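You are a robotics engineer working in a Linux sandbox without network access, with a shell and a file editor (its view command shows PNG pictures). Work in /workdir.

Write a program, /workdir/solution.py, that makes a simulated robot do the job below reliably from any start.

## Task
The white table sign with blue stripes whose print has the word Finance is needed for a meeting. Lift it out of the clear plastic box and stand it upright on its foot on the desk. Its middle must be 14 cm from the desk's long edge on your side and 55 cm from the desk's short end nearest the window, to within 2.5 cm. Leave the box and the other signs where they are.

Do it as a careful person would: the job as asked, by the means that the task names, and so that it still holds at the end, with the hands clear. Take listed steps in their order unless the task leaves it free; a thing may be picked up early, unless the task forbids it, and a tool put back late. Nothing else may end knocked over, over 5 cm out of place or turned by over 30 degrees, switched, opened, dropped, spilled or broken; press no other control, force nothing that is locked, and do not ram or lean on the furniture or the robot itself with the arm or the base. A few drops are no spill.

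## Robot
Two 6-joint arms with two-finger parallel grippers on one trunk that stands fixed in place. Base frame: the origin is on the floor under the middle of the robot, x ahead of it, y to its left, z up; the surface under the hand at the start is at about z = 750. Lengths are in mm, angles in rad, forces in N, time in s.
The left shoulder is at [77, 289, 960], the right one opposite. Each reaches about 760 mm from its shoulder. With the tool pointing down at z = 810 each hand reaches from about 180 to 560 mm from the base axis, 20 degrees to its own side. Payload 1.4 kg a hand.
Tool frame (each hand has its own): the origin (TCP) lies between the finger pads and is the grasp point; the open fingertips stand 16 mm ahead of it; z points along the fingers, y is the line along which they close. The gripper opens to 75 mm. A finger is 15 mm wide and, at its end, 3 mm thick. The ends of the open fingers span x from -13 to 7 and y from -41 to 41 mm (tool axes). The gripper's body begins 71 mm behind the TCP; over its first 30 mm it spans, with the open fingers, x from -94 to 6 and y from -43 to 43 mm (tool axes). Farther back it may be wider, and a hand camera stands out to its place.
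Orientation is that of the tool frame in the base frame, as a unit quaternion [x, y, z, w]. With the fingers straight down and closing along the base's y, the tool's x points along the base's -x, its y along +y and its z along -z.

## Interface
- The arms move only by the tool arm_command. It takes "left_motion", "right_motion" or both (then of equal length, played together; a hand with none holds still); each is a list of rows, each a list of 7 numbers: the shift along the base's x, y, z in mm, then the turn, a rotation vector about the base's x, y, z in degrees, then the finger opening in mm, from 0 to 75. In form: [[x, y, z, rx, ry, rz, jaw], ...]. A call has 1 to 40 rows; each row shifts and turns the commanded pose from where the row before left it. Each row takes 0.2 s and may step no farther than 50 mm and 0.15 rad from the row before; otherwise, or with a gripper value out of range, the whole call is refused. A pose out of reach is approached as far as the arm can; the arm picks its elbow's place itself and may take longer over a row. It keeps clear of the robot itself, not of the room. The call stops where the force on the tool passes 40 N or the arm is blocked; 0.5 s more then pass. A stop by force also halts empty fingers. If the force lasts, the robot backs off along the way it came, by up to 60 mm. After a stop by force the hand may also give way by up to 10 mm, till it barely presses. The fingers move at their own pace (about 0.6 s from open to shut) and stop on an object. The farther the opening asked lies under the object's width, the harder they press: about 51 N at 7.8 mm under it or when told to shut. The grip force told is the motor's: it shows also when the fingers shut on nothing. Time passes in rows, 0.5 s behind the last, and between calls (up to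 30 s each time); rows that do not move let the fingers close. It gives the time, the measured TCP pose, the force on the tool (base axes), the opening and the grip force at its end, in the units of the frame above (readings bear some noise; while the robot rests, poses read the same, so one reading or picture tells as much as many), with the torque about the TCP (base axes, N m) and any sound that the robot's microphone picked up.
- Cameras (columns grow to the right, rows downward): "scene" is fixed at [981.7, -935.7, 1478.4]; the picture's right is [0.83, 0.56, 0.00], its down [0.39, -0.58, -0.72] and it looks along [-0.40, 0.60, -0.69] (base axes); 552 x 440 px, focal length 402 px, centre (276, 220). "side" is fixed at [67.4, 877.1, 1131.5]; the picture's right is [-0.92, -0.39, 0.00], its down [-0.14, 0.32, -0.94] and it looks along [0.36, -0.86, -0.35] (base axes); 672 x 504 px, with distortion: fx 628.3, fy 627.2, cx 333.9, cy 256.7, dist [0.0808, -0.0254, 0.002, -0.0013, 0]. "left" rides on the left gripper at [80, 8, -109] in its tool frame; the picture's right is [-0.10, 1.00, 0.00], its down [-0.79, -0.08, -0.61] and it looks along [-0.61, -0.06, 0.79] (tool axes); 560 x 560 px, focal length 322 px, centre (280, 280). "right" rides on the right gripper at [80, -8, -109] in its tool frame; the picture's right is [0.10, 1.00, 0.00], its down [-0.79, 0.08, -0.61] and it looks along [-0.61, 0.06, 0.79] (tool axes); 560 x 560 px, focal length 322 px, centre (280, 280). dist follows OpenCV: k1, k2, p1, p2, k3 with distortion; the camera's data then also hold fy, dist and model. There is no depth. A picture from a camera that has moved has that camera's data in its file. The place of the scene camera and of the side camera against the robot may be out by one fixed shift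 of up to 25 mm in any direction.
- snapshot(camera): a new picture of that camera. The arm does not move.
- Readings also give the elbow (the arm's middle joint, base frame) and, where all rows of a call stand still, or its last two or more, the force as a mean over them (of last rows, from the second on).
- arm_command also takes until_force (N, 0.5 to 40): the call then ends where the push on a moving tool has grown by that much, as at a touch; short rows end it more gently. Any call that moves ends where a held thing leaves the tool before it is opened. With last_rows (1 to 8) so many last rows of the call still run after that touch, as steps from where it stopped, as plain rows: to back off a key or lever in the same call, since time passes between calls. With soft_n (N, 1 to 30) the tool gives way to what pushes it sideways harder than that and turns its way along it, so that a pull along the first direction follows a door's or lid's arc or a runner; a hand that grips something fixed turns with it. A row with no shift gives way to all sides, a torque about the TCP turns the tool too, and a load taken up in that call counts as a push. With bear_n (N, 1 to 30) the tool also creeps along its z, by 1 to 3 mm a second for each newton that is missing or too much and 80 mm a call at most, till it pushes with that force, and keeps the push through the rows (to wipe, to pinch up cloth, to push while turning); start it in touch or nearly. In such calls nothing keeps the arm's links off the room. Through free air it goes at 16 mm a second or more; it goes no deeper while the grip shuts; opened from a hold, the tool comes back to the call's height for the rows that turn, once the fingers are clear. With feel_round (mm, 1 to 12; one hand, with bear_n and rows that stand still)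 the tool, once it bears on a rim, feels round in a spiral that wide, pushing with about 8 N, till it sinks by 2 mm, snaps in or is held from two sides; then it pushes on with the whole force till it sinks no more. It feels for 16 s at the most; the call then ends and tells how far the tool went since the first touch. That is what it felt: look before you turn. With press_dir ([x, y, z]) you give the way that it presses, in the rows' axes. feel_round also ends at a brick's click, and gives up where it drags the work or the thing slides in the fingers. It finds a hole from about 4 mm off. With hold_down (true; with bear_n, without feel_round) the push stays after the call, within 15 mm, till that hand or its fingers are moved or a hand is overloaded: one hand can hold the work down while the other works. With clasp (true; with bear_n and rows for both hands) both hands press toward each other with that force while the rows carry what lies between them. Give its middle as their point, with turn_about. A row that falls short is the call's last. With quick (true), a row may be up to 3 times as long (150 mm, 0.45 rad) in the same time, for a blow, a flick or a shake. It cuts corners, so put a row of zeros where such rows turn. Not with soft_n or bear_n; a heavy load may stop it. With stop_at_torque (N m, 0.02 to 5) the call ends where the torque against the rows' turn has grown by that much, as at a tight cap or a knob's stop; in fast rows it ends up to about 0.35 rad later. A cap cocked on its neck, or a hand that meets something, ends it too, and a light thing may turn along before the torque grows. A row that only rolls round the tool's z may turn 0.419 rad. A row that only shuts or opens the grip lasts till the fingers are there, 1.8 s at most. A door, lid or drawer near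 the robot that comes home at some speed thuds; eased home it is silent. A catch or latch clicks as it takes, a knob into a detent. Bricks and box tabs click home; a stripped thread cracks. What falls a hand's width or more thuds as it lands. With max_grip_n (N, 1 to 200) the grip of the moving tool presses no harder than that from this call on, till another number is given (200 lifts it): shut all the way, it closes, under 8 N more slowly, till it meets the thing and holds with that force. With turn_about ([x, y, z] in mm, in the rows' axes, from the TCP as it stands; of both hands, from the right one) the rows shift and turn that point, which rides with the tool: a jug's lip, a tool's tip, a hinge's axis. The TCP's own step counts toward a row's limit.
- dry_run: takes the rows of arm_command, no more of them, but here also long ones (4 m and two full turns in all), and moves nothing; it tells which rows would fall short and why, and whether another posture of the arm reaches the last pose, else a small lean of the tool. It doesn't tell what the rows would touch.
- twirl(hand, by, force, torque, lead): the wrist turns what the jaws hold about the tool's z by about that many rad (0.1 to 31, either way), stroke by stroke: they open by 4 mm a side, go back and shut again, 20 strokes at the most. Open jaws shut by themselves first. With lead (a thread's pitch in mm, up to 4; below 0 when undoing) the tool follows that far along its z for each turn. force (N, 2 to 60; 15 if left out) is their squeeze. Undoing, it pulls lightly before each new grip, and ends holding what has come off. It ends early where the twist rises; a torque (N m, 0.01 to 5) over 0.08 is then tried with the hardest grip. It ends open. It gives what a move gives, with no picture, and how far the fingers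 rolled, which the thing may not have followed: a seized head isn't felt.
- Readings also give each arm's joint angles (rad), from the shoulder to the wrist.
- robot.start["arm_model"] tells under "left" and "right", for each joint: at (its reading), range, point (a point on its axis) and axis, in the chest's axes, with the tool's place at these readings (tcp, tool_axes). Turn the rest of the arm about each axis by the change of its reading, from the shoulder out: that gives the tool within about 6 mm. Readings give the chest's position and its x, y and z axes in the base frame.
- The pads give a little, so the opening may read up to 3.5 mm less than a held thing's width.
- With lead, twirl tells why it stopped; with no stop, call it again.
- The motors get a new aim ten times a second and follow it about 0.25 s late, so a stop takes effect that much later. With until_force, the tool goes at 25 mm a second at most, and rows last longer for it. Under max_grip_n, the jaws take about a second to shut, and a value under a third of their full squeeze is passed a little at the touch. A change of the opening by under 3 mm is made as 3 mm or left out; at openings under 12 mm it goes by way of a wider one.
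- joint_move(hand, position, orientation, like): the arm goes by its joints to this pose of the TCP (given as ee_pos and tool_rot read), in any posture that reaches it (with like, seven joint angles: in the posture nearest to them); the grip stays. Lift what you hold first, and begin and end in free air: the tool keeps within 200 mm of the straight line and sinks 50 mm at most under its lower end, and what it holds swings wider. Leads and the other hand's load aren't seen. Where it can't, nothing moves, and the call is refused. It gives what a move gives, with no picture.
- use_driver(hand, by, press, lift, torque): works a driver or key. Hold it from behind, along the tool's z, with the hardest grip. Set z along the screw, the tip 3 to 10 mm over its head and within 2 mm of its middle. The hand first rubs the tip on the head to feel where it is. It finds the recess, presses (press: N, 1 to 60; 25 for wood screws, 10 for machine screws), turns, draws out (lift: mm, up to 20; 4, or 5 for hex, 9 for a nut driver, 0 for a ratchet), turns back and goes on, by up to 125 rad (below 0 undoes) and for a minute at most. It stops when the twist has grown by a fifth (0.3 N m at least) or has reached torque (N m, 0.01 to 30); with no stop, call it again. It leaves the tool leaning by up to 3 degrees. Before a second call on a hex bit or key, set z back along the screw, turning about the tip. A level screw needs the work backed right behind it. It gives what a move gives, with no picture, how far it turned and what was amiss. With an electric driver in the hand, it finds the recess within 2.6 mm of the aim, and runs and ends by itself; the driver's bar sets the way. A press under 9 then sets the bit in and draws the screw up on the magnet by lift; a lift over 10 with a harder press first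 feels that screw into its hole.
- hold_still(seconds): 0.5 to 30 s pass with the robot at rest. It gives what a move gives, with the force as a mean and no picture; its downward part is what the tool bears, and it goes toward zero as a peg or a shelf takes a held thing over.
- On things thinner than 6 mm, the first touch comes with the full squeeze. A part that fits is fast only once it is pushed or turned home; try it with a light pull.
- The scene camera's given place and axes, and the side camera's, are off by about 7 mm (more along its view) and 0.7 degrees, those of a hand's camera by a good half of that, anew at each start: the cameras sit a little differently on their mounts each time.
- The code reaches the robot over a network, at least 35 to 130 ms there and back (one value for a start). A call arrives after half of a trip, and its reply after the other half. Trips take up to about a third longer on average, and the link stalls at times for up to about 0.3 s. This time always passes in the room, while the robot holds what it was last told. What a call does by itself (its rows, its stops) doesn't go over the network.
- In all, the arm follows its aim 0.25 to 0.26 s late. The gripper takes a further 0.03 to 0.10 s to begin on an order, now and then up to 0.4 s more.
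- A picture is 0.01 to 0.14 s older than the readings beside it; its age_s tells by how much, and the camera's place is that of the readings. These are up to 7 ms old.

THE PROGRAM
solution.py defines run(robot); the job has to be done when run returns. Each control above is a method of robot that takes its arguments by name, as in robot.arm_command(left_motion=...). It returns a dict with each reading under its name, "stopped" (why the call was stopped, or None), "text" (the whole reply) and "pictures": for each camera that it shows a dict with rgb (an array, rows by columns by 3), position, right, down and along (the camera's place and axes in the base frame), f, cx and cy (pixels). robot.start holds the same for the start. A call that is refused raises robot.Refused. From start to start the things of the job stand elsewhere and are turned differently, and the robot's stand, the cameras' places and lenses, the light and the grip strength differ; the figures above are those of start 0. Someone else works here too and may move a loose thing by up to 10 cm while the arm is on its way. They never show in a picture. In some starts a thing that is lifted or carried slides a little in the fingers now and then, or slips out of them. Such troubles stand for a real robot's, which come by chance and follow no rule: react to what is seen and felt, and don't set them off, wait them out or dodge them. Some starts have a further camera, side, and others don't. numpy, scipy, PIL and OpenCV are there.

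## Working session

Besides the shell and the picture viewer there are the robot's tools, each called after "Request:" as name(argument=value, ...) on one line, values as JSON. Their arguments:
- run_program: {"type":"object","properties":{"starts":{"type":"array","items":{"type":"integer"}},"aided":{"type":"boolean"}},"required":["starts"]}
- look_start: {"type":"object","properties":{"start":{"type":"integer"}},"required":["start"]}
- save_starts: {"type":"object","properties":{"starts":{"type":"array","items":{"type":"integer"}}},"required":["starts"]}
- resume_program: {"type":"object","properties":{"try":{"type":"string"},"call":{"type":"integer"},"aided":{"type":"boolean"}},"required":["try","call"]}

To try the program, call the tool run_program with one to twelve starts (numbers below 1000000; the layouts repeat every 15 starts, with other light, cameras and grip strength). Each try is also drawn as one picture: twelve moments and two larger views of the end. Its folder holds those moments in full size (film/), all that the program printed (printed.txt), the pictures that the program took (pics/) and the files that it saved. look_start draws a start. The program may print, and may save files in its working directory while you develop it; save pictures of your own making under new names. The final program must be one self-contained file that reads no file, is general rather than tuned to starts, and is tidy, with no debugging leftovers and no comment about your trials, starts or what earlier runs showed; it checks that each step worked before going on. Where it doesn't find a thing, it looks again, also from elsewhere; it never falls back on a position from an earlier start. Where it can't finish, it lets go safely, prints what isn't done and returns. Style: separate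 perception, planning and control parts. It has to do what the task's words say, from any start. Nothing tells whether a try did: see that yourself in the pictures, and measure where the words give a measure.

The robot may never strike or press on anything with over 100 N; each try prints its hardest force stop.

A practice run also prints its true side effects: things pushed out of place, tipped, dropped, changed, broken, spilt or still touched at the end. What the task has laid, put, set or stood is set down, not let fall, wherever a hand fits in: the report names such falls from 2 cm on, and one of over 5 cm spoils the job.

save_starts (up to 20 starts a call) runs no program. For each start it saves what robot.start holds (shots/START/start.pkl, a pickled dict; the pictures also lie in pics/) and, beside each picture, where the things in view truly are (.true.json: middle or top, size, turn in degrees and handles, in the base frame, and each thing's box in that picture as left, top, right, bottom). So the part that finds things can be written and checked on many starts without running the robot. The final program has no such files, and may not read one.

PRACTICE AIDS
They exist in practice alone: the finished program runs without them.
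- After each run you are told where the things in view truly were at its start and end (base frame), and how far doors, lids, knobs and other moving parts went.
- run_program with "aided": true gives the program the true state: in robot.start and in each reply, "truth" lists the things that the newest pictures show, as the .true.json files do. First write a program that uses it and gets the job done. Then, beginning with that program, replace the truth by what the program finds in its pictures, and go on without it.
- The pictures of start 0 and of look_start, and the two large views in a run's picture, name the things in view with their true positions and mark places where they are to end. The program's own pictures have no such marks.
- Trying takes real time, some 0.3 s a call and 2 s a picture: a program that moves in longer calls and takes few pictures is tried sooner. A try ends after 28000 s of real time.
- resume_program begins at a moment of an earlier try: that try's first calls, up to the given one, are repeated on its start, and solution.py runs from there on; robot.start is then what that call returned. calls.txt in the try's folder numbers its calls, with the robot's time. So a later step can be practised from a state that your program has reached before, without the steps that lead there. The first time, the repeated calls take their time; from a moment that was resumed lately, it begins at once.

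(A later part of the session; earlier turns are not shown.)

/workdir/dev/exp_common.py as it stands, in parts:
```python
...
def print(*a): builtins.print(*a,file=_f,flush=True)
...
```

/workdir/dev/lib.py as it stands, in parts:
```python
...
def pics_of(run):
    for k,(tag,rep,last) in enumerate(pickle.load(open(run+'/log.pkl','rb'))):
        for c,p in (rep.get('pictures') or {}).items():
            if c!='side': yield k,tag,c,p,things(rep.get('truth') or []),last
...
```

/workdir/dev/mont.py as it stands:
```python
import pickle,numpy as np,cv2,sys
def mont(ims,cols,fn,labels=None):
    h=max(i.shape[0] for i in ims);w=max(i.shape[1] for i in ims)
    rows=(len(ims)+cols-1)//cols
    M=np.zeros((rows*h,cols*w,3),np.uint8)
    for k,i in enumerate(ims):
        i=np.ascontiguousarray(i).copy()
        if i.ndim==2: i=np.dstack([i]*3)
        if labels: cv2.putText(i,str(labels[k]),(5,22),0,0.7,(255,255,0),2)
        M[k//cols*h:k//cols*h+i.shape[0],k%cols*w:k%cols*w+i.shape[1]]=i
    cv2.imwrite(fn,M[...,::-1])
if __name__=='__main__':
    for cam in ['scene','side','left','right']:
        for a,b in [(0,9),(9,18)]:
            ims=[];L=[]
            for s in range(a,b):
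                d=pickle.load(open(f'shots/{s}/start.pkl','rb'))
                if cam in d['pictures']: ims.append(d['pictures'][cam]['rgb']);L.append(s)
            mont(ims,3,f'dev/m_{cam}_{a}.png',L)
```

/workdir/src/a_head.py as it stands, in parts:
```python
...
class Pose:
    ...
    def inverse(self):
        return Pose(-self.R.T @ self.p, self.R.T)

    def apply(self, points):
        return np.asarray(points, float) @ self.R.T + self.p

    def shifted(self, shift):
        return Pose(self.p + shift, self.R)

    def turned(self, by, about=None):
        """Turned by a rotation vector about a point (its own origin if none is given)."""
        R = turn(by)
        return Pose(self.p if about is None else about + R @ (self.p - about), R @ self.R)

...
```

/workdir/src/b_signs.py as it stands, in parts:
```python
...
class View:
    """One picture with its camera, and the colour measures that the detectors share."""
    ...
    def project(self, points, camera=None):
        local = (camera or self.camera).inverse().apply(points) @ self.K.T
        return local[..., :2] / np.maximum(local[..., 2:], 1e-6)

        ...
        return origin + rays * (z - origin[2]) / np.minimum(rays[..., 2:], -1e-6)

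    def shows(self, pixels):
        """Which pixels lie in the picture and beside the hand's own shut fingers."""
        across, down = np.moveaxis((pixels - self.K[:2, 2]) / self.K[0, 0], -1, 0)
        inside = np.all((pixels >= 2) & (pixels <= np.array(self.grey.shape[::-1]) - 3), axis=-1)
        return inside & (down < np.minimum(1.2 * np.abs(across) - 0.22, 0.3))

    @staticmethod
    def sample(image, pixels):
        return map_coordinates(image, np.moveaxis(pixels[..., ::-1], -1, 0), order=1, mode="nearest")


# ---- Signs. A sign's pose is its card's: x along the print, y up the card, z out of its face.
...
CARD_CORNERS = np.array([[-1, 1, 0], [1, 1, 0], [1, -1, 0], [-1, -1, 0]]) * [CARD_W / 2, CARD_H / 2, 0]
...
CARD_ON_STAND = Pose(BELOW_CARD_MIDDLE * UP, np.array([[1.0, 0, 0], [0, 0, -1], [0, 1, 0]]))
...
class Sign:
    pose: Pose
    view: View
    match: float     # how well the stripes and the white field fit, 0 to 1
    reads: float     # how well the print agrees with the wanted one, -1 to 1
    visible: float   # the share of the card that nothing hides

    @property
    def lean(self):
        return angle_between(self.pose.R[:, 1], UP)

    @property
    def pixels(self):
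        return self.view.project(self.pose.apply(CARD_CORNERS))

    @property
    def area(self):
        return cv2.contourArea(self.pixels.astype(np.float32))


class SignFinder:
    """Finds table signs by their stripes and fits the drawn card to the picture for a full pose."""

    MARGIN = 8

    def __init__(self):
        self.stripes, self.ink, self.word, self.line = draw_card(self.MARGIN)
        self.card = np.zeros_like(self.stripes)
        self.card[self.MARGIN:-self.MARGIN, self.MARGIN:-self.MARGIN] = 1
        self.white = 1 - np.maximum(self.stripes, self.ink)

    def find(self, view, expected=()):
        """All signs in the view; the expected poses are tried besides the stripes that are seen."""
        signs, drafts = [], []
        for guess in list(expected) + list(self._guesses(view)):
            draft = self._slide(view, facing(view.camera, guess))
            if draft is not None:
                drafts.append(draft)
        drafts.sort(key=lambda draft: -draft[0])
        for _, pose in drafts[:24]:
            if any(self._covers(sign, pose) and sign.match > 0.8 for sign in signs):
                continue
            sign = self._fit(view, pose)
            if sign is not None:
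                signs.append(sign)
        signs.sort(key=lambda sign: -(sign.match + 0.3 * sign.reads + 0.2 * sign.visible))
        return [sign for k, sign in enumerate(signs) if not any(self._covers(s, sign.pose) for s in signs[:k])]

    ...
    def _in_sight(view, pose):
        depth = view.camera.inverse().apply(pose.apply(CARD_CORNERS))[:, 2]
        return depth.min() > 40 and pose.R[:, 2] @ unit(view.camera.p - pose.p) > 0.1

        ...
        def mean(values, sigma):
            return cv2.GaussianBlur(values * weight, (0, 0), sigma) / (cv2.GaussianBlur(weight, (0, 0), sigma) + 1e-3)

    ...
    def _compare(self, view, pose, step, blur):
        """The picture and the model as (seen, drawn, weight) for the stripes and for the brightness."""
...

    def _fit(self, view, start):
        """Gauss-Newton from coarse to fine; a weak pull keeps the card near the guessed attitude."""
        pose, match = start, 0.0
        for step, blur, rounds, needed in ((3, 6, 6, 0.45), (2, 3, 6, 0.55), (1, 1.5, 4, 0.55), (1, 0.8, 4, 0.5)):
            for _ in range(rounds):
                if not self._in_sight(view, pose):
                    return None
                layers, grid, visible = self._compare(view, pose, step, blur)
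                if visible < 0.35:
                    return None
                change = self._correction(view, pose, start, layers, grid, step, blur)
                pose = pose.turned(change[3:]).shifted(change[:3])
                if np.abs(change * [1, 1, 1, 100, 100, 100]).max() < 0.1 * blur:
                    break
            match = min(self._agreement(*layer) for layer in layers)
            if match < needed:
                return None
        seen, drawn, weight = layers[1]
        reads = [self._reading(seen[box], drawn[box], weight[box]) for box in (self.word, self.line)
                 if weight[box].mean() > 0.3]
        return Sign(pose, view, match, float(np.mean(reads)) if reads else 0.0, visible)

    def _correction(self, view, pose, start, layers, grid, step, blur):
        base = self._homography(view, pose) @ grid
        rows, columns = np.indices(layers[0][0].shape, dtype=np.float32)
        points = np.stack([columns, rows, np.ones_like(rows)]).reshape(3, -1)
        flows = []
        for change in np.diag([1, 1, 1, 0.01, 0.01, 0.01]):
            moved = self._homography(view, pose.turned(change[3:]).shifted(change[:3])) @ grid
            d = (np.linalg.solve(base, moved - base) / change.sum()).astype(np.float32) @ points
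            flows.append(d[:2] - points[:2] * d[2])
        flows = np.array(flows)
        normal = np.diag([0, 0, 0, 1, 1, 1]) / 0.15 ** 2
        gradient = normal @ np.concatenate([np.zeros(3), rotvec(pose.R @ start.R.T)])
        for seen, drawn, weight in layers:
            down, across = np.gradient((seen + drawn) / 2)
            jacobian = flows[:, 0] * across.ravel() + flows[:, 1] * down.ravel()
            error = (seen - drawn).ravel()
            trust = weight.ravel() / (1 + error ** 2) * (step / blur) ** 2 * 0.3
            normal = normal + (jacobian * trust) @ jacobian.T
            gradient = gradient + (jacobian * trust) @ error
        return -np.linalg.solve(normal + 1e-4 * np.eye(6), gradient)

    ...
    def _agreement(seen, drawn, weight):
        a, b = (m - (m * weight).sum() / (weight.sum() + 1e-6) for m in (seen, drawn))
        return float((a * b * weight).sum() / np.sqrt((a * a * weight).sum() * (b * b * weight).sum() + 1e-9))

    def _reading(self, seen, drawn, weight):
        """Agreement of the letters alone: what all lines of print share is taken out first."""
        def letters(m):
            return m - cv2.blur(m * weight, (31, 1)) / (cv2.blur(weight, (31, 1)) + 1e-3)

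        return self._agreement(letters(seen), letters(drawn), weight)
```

```bash
cd /workdir; cat dev/lib.py dev/rec.py dev/exp6.py dev/t_reg.py dev/t_one.py dev/t_desk.py dev/show.py
```

```text
import glob,pickle,sys,time
sys.path.insert(0,'/workdir/dev')
for _f in sorted(glob.glob('/workdir/src/[a-z]_*.py')): exec(compile(open(_f).read(),_f,'exec'))
from mont import mont
np.set_printoptions(precision=1,suppress=True,linewidth=170)
def things(t): return t['things'] if isinstance(t,dict) else t
def pics_of(run):
    for k,(tag,rep,last) in enumerate(pickle.load(open(run+'/log.pkl','rb'))):
        for c,p in (rep.get('pictures') or {}).items():
            if c!='side': yield k,tag,c,p,things(rep.get('truth') or []),last
def drawsigns(v,S):
    im=(255*(v.rgb/255)**0.75).astype(np.uint8).copy()
    for s in S:
        cv2.polylines(im,[(s.pixels*16).astype(np.int32)],True,(0,255,0) if s.reads>0.45 else (255,0,0),1,cv2.LINE_AA,4)
        cv2.putText(im,f'{s.match:.2f} {s.reads:.2f}',tuple(s.pixels.min(0).clip(12,470).astype(int).tolist()),0,.5,(255,255,0))
    return im

# ---- development only
import pickle as _pickle, builtins as _b, time as _time
np.set_printoptions(precision=1,suppress=True,linewidth=170)
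_dbg=open('dbg.txt','w')
def dbg(*a): _b.print(*a,file=_dbg,flush=True)
class Rec:
    def __init__(s,robot):
        s.r=robot; s.start=robot.start; s.last=robot.start; s.log=[('start',robot.start,robot.start)]; s.tag=''; s.n=0; s.at=None; s.truth=robot.start.get('truth')
    def __getattr__(s,name):
        def call(**kw):
            import sys
            f=sys._getframe(1); names=[]
            while f and f.f_code.co_name!='run': names.append(f.f_code.co_name); f=f.f_back
            tag=s.tag or '/'.join(n for n in names[::-1] if not n.startswith('_') and n not in('call','<listcomp>','job'))
            rep=getattr(s.r,name)(**kw); s.n+=1
            if 'left_ee_pos' in rep: s.last=rep
            if rep.get('truth'): s.truth=rep['truth']
            s.log.append((tag,rep,s.last))
            if name=='arm_command':
                for h in('left','right'):
                    if h+'_motion' in kw:
                        m=np.array(kw[h+'_motion'])
                        dbg(f'{s.n:3d}',tag,h[0],'t',rep['time'],'n',len(m),'d',m[:,:3].sum(0),'at',np.array(rep[h+'_ee_pos']),'F',rep[h+'_force'],'w',rep[h+'_width'],rep['stopped'] or '','REACH' if 'out of reach' in rep['text'] else '',s.sign())
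            else: dbg(f'{s.n:3d}',tag,name,kw)
            return rep
        return call
    def sign(s):
        if not s.truth: return ''
        T=s.truth['things'] if isinstance(s.truth,dict) else s.truth
        if s.at is None:
            b=[t for t in T if t['name']=='clear storage box']
            if not b: return ''
            s.at=np.array(b[0]['centre']); s.others=[np.array(t['centre']) for t in T if t['name']=='table sign' and np.linalg.norm(s.at-t['centre'])>150]
        S=[t for t in T if t['name']=='table sign' and all(np.linalg.norm(o-t['centre'])>8 for o in s.others)]
        if not S: return ''
        t=min(S,key=lambda t:np.linalg.norm(s.at-t['centre'])); s.at=np.array(t['centre'])
        return f"| S {np.array(t['centre'])} y{t['yaw']:.0f} t{t['tilt']} foot{t['foot_top_z'][0]:.0f}"
    def save(s): _pickle.dump(s.log,open('log.pkl','wb'))

def recorded(body):
    def run(robot):
        r=Rec(robot)
        try: body(r)
        except Exception as e:
            import traceback; dbg(traceback.format_exc()); _b.print('CRASH',repr(e))
        finally: r.save()
    return run
def go(r):
    H=Hands(r); d=np.radians; L,R=H.arms['left'],H.arms['right']
    H.jaw={'left':0,'right':0}
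    H._glide({h:(lambda s,p=H.pose(h):p.toward(Pose(p.p*[1,1,0]+1020*UP,tool_axes(0,d(12))),s)) for h in H.arms},45)
    H.travel(left=L.station(d(17),335,1070,d(26),d(-52)),right=R.station(d(35),220,1040,d(13)))
    r.tag='survey'; v=H.look('left')
    r.tag='sweep'
    for a in (35,10,-15,-35,-55):
        if a!=35: H.swing('right',d(a))
        H.look('right')
    S=[s for s in SignFinder().find(v) if s.reads>0.5 and s.match>.76]
    if not S: dbg('NOT FOUND'); return
    p=S[0].pose; yaw=(azimuth_of(p.R[:,0])+np.pi/2)%np.pi-np.pi/2
    r.tag='look'
    H.travel(left=Pose(p.p*[1,1,0]+[-75,55,985],tool_axes(yaw-d(36),d(26)))); H.look('left')
    r.tag='look2'
    H.travel(left=Pose(p.p*[1,1,0]+[-75,-55,985],tool_axes(yaw+d(36),d(26)))); H.look('left')
run=recorded(go)
from lib import *
F=SignFinder();rows=[]
for run in sys.argv[1:]:
  P=list(pics_of(run));T0=things(pickle.load(open(run+'/log.pkl','rb'))[0][1]['truth'])
  box=np.array([t for t in T0 if 'storage' in t['name']][0]['centre'])
  for k,tag,c,p,T,last in P:
    if c=='scene' or tag=='start': continue
    v=View(p);t=time.time();S=F.find(v);t=time.time()-t
    others=[box+[192,-451,-18],box+[-123,-643,-18]]+[np.array(x['centre']) for x in T0 if x['name']=='table sign' and x['centre'][1]>550]
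    fin=[x for x in T if x['name']=='table sign' and min(np.linalg.norm(o-x['centre']) for o in others)>10 and x['centre'][1]<550]
    for s in S:
        d=np.linalg.norm(s.pose.p-v.camera.p)
        if fin and np.linalg.norm(s.pose.p-fin[0]['centre'])<25+.12*d and abs(np.degrees(s.lean)-fin[0]['tilt'])<20: kind='fin'
        elif s.lean<.3 and (min(np.linalg.norm(s.pose.p-o) for o in others)<25+.12*d or s.pose.p[1]>550): kind='oth'
        else: kind='false'
        rows.append((kind,s.match,s.reads,s.visible,s.area,np.degrees(s.lean),f'{run[-10:]}:{k}',t))
for kind in('fin','oth','false'):
    R=[r for r in rows if r[0]==kind];print(kind,len(R),'match>.76:',sum(r[1]>.76 for r in R),'maxtime',max(r[7] for r in R))
    sel={'fin':lambda r:r[1]<.8 or r[2]<.55,'oth':lambda r:r[2]>.38,'false':lambda r:r[1]>.72}[kind]
    print('  ',*[f'[{r[6]} m{r[1]:.2f} r{r[2]:.2f} v{r[3]:.1f} a{r[4]:.0f} l{r[5]:.0f}]' for r in R if sel(r)])
from lib import *
F=SignFinder();ims=[];Lb=[]
for a in sys.argv[1:]:
    run,kk=a.split(':')
    for k,tag,c,p,T,last in pics_of('../runs/'+run):
        if k!=int(kk): continue
        v=View(p);S=[s for s in F.find(v) if s.match>.6]
        TT=[x for x in T if x['name']=='table sign' and x['centre'][0]<690 and (x['yaw']!=174)]
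        S=sorted(S,key=lambda s:min(np.linalg.norm(s.pose.p-x['centre']) for x in TT))[:1]
        for s in S:
            vi,g,ins,grid=F._rectify(v,s.pose,1);layers,_,_=F._compare(v,s.pose,1,.8)
            im=drawsigns(v,[s]);x0,y0=np.clip(s.pixels.mean(0)-[128,85],0,[304,390]).astype(int)
            a1=np.dstack([g/g.max()*255]*3);a1[...,0]=np.clip(a1[...,0]+120*F.ink+60*F.stripes,0,255);a1[...,2]*=(.4+.6*layers[1][2])
            ims.append(np.vstack([cv2.resize(im[y0:y0+170,x0:x0+256],(384,255)),cv2.resize(a1.astype(np.uint8),(384,200))]));Lb.append(f'{a[4:]} {s.match:.2f} {s.reads:.2f}')
mont(ims,5,'v.png',Lb)
from lib import *
F=SignFinder();ims=[];Lb=[]
for run in sys.argv[1:]:
    P=[];TT={}
    for k,tag,c,p,T,last in pics_of(run):
        for t in T: TT[(t['name'],tuple(t.get('centre',t.get('top',[0]))))]=t
        if c!='right' or tag not in('sweep',): continue
        v=View(p);S=[s for s in F.find(v) if s.match>.76 and s.lean<.25];P.append((v,S))
    goal=np.array([t for t in TT.values() if t['name']=='right desk'][0]['top'])+[-150,-70,0]
    D=DeskSurvey(np.array([60,-300,0.]));t=time.time();D.add(P)
    print(run,f'{time.time()-t:.1f}s',D.complete,'goal err',D.goal-goal,'yaw',np.degrees(D.corner[2]).round(2),'shared',D.shared[:3],np.degrees(D.shared[3:]))
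    for v,b,e in D.borders: print('  ',D.views.index(v),b,D._border_errors(v,D.camera(v),b,e),v.on_level(e,750)[:,:2].ravel())
    for s,i in D.sightings:
        x=min([t for t in TT.values() if t['name']=='table sign'],key=lambda t:np.linalg.norm(D.stands[i,:2]-t['centre'][:2]))
        cam=D.camera(s.view); e=s.view.project(facing(cam,D._stand(i)@CARD_ON_STAND).apply(CARD_CORNERS),cam)-s.pixels
        print('  S',D.views.index(s.view),i,x['centre'],'rel err',D.desk.inverse().apply(D._stand(i).p)[:2]-(x['centre']-goal+[140,550,0])[:2],e.ravel())
    for v,S in P:
        im=drawsigns(v,S)
        for vv,b,e in D.borders:
            if vv is v: cv2.line(im,*[tuple(x) for x in (e*16).astype(int).tolist()],(0,255,255) if b else (255,0,255),1,cv2.LINE_AA,4)
        ims.append(cv2.resize(im[:420],None,fx=.7,fy=.7,interpolation=cv2.INTER_AREA));Lb.append(run[-2:])
mont(ims,5,'/workdir/dev/v.png',Lb)
import sys,cv2,glob,os
sys.path.insert(0,'/workdir/dev')
from mont import mont
d=sys.argv[1];cols=int(sys.argv[2]);sc=float(sys.argv[3])
ims=[];L=[]
for a in sys.argv[4:]:
    for f in sorted(glob.glob(f'{d}/pics/{a}*.png')):
        ims.append(cv2.resize(cv2.imread(f)[...,::-1],None,fx=sc,fy=sc,interpolation=cv2.INTER_AREA));L.append(os.path.basename(f)[:-4])
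mont(ims,cols,'/workdir/dev/v.png',L)
```

```bash
cd /workdir; ls runs/009_start1/pics; cat runs/009_start1/dbg.txt | cut -c1-200; python dev/show.py runs/009_start1 4 0.7 00 01
```

```text
000_left.json
000_left.png
000_right.json
000_right.png
000_scene.json
000_scene.png
000_side.json
000_side.png
003_left.json
003_left.png
004_right.json
004_right.png
007_right.json
007_right.png
009_right.json
009_right.png
011_right.json
011_right.png
014_right.json
014_right.png
016_left.json
016_left.png
019_left.json
019_left.png
  1 go l t 1.2 n 3 d [ 0.   0.  68.9] at [ 317.1  532.6 1014. ] F [-1.2, -1.9, -2.7] w 0.0   | S [520. 238. 808.] y0 t0 foot754
  1 go r t 1.2 n 3 d [ 0.   0.  35.4] at [ 308.9 -123.1 1020.6] F [-0.4, -1.8, -1.7] w 0.0   | S [520. 238. 808.] y0 t0 foot754
  2 go/travel l t 3.6 n 9 d [  63.1 -134.7   56. ] at [ 377.5  401.9 1070.9] F [0.1, 1.5, -0.9] w 0.0   | S [520. 238. 808.] y0 t0 foot754
  2 go/travel r t 3.6 n 9 d [-69.  -50.7  19.4] at [ 242.6 -173.3 1039.3] F [2.6, 1.6, 1.2] w 0.0   | S [520. 238. 808.] y0 t0 foot754
  3 survey snapshot {'camera': 'left'}
  4 sweep snapshot {'camera': 'right'}
  5 sweep r t 5.6 n 6 d [ 36.2 -88.1   0. ] at [ 273.2 -262.9 1038.7] F [-2.0, 0.9, -2.5] w 0.0   | S [520. 238. 808.] y0 t0 foot754
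  6 sweep snapshot {'camera': 'right'}
  7 sweep r t 7.5 n 6 d [ -4.2 -93.2   0. ] at [ 270.  -354.1 1039.4] F [-1.1, 1.8, -0.9] w 0.0   | S [520. 238. 808.] y0 t0 foot754
  8 sweep snapshot {'camera': 'right'}
  9 sweep r t 9.2 n 5 d [-32.4 -70.4  -0. ] at [ 239.7 -424.8 1041.6] F [0.1, 2.0, -1.6] w 0.0   | S [520. 238. 808.] y0 t0 foot754
 10 sweep snapshot {'camera': 'right'}
 11 sweep r t 10.9 n 5 d [-54.4 -54.6   0. ] at [ 186.1 -481.9 1041.5] F [1.5, -0.7, 1.5] w 0.0   | S [520. 238. 808.] y0 t0 foot754
 12 sweep snapshot {'camera': 'right'}
 13 look l t 13.0 n 6 d [ 76.4 -87.2 -86.3] at [456.2 312.3 996.8] F [-0.1, 0.7, 1.5] w 0.0   | S [520. 238. 808.] y0 t0 foot754
 14 look snapshot {'camera': 'left'}
 15 look2 l t 16.9 n 16 d [  -2.3 -107.9  -11.8] at [451.1 206.1 979.7] F [-5.3, 2.2, -1.6] w 0.0   | S [520. 238. 808.] y0 t0 foot754
 16 look2 snapshot {'camera': 'left'}
```

View /workdir/dev/v.png

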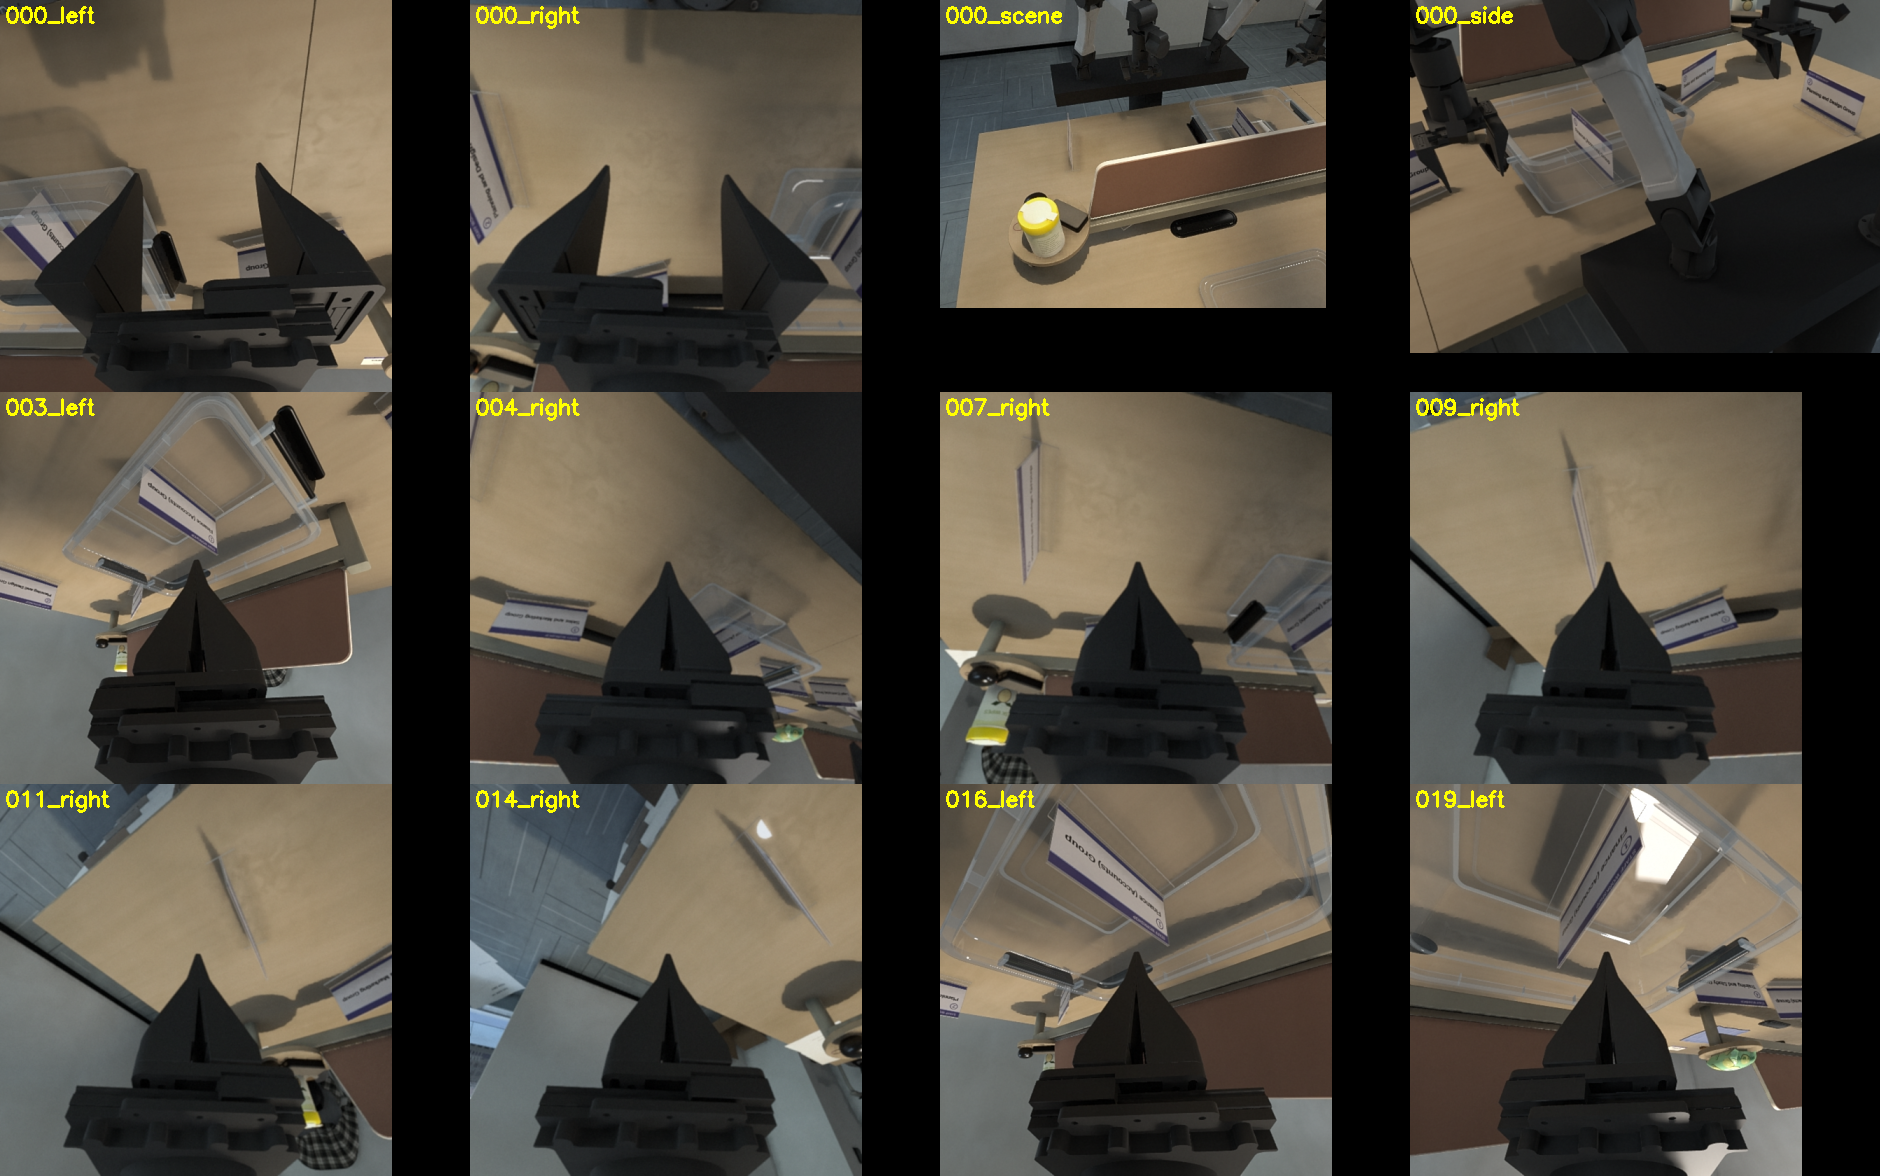

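```bash
cd /workdir; python - <<'E'
s=open('src/b_signs.py').read()
old=s[s.index("    def _fit(self, view, start):"):s.index("    def _correction(")]
new='''    def _fit(self, view, start):
        """Fits from coarse to fine. With an end of the card hidden, only the print tells its length."""
        sign, layers = self._descend(view, start, start, self.LEVELS)
        if sign is not None and sign.reads < 0.7:
            pose = self._by_print(view, sign.pose, *layers[1])
            other, _ = self._descend(view, pose, start, self.LEVELS[2:]) if pose else (None, None)
            if other is not None and other.merit > sign.merit:
                return other
        return sign

    def _descend(self, view, pose, start, levels):
        """Gauss-Newton on the card's pose; a weak pull keeps it near the attitude it started with."""
        for step, blur, rounds, needed in levels:
            for _ in range(rounds):
                if not self._in_sight(view, pose):
                    return None, None
                layers, grid, visible = self._compare(view, pose, step, blur)
                if visible < 0.35:
                    return None, None
                change = self._correction(view, pose, start, layers, grid, step, blur)
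                pose = pose.turned(change[3:]).shifted(change[:3])
                if np.abs(change * [1, 1, 1, 100, 100, 100]).max() < 0.1 * blur:
                    break
            match = min(self._agreement(*layer) for layer in layers)
            if match < needed:
                return None, None
        seen, drawn, weight = layers[1]
        reads = [self._agreement(self._letters(seen[box], weight[box]), self._letters(drawn[box], weight[box]), weight[box])
                 for box in (self.word, self.line) if weight[box].mean() > 0.3]
        return Sign(pose, view, match, float(np.mean(reads)) if reads else 0.0, visible), layers

    def _by_print(self, view, pose, seen, drawn, weight, reach=45):
        """The pose that the best shift and stretch of the line of print give, if that fits at all."""
        rows = self.line[0]
        seen = np.pad(self._letters(seen[rows], weight[rows]) * weight[rows], ((0, 0), (reach, reach)))
        drawn = self._letters(cv2.GaussianBlur(self.white, (0, 0), 1.2)[rows], np.ones_like(weight[rows]))
        drawn[:, :self.line[1].start] = drawn[:, self.line[1].stop:] = 0
        fits = []
        for stretch in np.exp(np.arange(-0.2, 0.21, 0.01)):
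            warp = np.array([[stretch, 0, (1 - stretch) * (drawn.shape[1] - 1) / 2], [0, 1, 0]])
            scores = cv2.matchTemplate(seen, cv2.warpAffine(drawn, warp, drawn.shape[::-1]), cv2.TM_CCORR_NORMED)[0]
            fits.append((scores.max(), stretch, scores.argmax() - reach))
        score, stretch, shift = max(fits)
        if score < 0.3:
            return None
        pixels = view.project(pose.apply(CARD_CORNERS * [stretch, 1, 1] + [shift, 0, 0]))

        def moved(change):
            return pose.turned(change[3:]).shifted(change[:3])

        return moved(least_squares(lambda change: (view.project(moved(change).apply(CARD_CORNERS)) - pixels).ravel(),
                                   np.zeros(6), method="lm").x)

'''
s=s.replace(old,new)
old=s[s.index("    def _reading(self"):]
new='''    @staticmethod
    def _letters(line, weight):
        """A line of print without what all lines of print share."""
        return line - cv2.blur(line * weight, (31, 1)) / (cv2.blur(weight, (31, 1)) + 1e-3)
'''
s=s.replace(old,new)
s=s.replace("    MARGIN = 8\n","    MARGIN = 8\n    LEVELS = ((3, 6, 6, 0.45), (2, 3, 6, 0.55), (1, 1.5, 4, 0.55), (1, 0.8, 4, 0.5))  # step, blur, rounds, match\n")
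s=s.replace("-(sign.match + 0.3 * sign.reads + 0.2 * sign.visible)","-sign.merit")
s=s.replace('''    @property
    def lean(self):''','''    @property
    def merit(self):
        return self.match + 0.3 * self.reads + 0.2 * self.visible

    @property
    def lean(self):''')
open('src/b_signs.py','w').write(s)
E
cd dev; time python t_reg.py ../runs/00[3-9]_*
```

```text
Traceback (most recent call last):
  File "/workdir/dev/t_reg.py", line 5, in <module>
    box=np.array([t for t in T0 if 'storage' in t['name']][0]['centre'])
                 ~~~~~~~~~~~~~~~~~~~~~~~~~~~~~~~~~~~~~~~~~^^^
IndexError: list index out of range

real	0m58.528s
user	0m58.333s
sys	0m0.457s
```

```bash
cd /workdir/dev; time python t_reg.py ../runs/00[3459]_* ../runs/008_*
```

```text
fin 102 match>.76: 98 maxtime 1.4323244094848633
   [003_start0:3 m0.88 r0.55 v0.9 a3989 l2] [003_start0:23 m0.68 r0.14 v0.9 a3700 l4] [003_start4:3 m0.89 r0.51 v1.0 a3042 l3] [003_start4:4 m0.90 r0.16 v1.0 a2564 l7] [003_start4:23 m0.84 r0.09 v0.9 a1784 l11] [004_start1:29 m0.77 r0.50 v0.9 a6144 l5] [004_start1:45 m0.78 r0.52 v0.9 a6132 l5] [004_start1:48 m0.80 r0.74 v0.9 a13663 l4] [004_start1:82 m0.61 r0.03 v0.9 a8973 l7] [004_start2:20 m0.79 r0.71 v0.7 a43010 l103] [004_start4:4 m0.90 r0.38 v0.9 a3002 l3] [004_start6:29 m0.77 r0.58 v0.9 a6514 l3] [004_start6:45 m0.79 r0.60 v0.9 a6600 l2] [009_start2:6 m0.89 r-0.05 v0.9 a4608 l12] [009_start3:4 m0.87 r0.50 v0.7 a3369 l1] [009_start6:6 m0.87 r0.38 v0.8 a5676 l10] [008_start0:6 m0.75 r0.38 v0.7 a3109 l2] [008_start0:16 m0.73 r0.63 v1.0 a7983 l1]
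oth 173 match>.76: 153 maxtime 1.4323244094848633
   [003_start0:36 m0.95 r0.50 v0.9 a3950 l2] [003_start0:41 m0.96 r0.43 v0.8 a6941 l4] [003_start2:23 m0.96 r0.46 v0.7 a8155 l5] [003_start2:32 m0.96 r0.49 v0.7 a8157 l4] [003_start2:35 m0.94 r0.41 v0.9 a5639 l7] [003_start2:51 m0.94 r0.39 v0.9 a5632 l7] [003_start2:54 m0.94 r0.41 v0.9 a5633 l7] [004_start1:48 m0.76 r0.46 v1.0 a8541 l5] [004_start3:29 m0.94 r0.39 v1.0 a8242 l1] [004_start3:39 m0.94 r0.39 v1.0 a8240 l1] [004_start6:48 m0.94 r0.38 v1.0 a12944 l0] [004_start6:82 m0.93 r0.40 v1.0 a1171 l2] [004_start8:39 m0.92 r0.38 v1.0 a4105 l1] [004_start8:44 m0.92 r0.38 v1.0 a4114 l1] [004_start8:47 m0.91 r0.39 v1.0 a5283 l2] [005_start1:3 m0.94 r0.39 v0.8 a4060 l1] [005_start1:31 m0.89 r0.44 v1.0 a6387 l5] [005_start1:36 m0.90 r0.40 v1.0 a6375 l5] [005_start2:22 m0.85 r0.47 v0.5 a5074 l7] [005_start2:31 m0.94 r0.39 v1.0 a7747 l7] [005_start2:36 m0.94 r0.40 v1.0 a7746 l7] [005_start8:22 m0.88 r0.44 v0.4 a4993 l9] [005_start8:31 m0.94 r0.44 v0.9 a4631 l1] [005_start8:36 m0.94 r0.44 v0.9 a4639 l1] [009_start1:3 m0.94 r0.39 v0.7 a4052 l1] [009_start1:4 m0.94 r0.43 v1.0 a1555 l4] [009_start2:16 m0.95 r0.53 v0.8 a3079 l4] [009_start4:10 m0.96 r0.44 v0.7 a5918 l12] [009_start6:8 m0.62 r0.41 v1.0 a2680 l0] [009_start6:16 m0.96 r0.73 v0.4 a3890 l2] [008_start0:6 m0.92 r0.54 v1.0 a2281 l5] [008_start0:8 m0.94 r0.40 v1.0 a5611 l3] [008_start0:18 m0.93 r0.43 v1.0 a5491 l3]
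false 147 match>.76: 12 maxtime 1.4323244094848633
   [003_start0:35 m0.80 r-0.29 v0.6 a2607 l124] [003_start2:35 m0.77 r0.08 v0.8 a2818 l113] [003_start2:55 m0.75 r-0.11 v0.8 a1619 l106] [003_start4:39 m0.72 r0.17 v1.0 a1113 l96] [003_start4:51 m0.72 r0.20 v1.0 a1109 l96] [003_start4:54 m0.72 r-0.01 v1.0 a1104 l96] [004_start1:29 m0.77 r0.03 v0.5 a5062 l116] [004_start1:50 m0.74 r-0.09 v0.6 a4814 l105] [004_start2:3 m0.73 r-0.06 v1.0 a294 l1] [004_start4:30 m0.78 r-0.08 v0.7 a3234 l103] [004_start4:40 m0.92 r0.27 v0.9 a4029 l23] [004_start4:58 m0.78 r0.13 v0.4 a64309 l96] [004_start6:48 m0.76 r0.07 v0.4 a13511 l106] [004_start8:40 m0.80 r0.20 v0.8 a4105 l96] [005_start1:32 m0.82 r-0.09 v0.6 a3924 l104] [005_start2:3 m0.73 r-0.06 v1.0 a294 l1] [005_start8:4 m0.85 r-0.33 v0.5 a688 l108] [005_start8:32 m0.76 r0.09 v0.8 a4445 l107] [009_start1:10 m0.72 r-0.06 v0.9 a6100 l20] [009_start1:10 m0.77 r-0.01 v0.5 a5990 l120] [009_start2:4 m0.84 r0.02 v1.0 a3162 l23] [009_start2:6 m0.86 r-0.01 v0.4 a4953 l110] [009_start6:6 m0.74 r0.15 v0.7 a3663 l111] [009_start6:10 m0.72 r-0.01 v0.4 a6726 l118] [008_start0:8 m0.73 r0.12 v0.9 a6288 l112]
real	1m13.468s
user	1m13.454s
sys	0m0.458s
```

```bash
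cd /workdir/dev; cat > t_box0.py <<'E'
from lib import *
F=SignFinder();ims=[];Lb=[]
for run in sorted(glob.glob('../runs/009_*'))+['../runs/008_start0']:
    for k,tag,c,p,T,last in pics_of(run):
        if tag not in('survey',): continue
        v=View(p);S=[s for s in F.find(v) if s.reads>.55 and s.visible>.7]
        if not S: print(run,tag,'none'); continue
        s=S[0]; st=s.pose@CARD_ON_STAND.inverse()
        if st.R[0,0]<0: st=Pose(st.p,st.R*[-1,-1,1])
        xs,ys=np.meshgrid(np.arange(-200,200,1.5),np.arange(-260,260,1.5),indexing='ij')
        P=st.apply(np.dstack([xs,ys,0*xs+141]))
        px=v.project(P)
        g=v.sample(v.grey,px);w=v.sample(v.warm,px)
        rgb=np.dstack([v.sample(v.rgb[...,i],px) for i in range(3)])
        rgb=np.clip(rgb/np.percentile(g,90)*200,0,255).astype(np.uint8)
        ww=np.dstack([np.clip(w*400,0,255)]*3).astype(np.uint8)
        ims.append(np.vstack([rgb,ww]));Lb.append(run[-10:]+tag)
mont(ims,4,'v.png',Lb)
E
python t_box0.py
```

```text
(no output)
```

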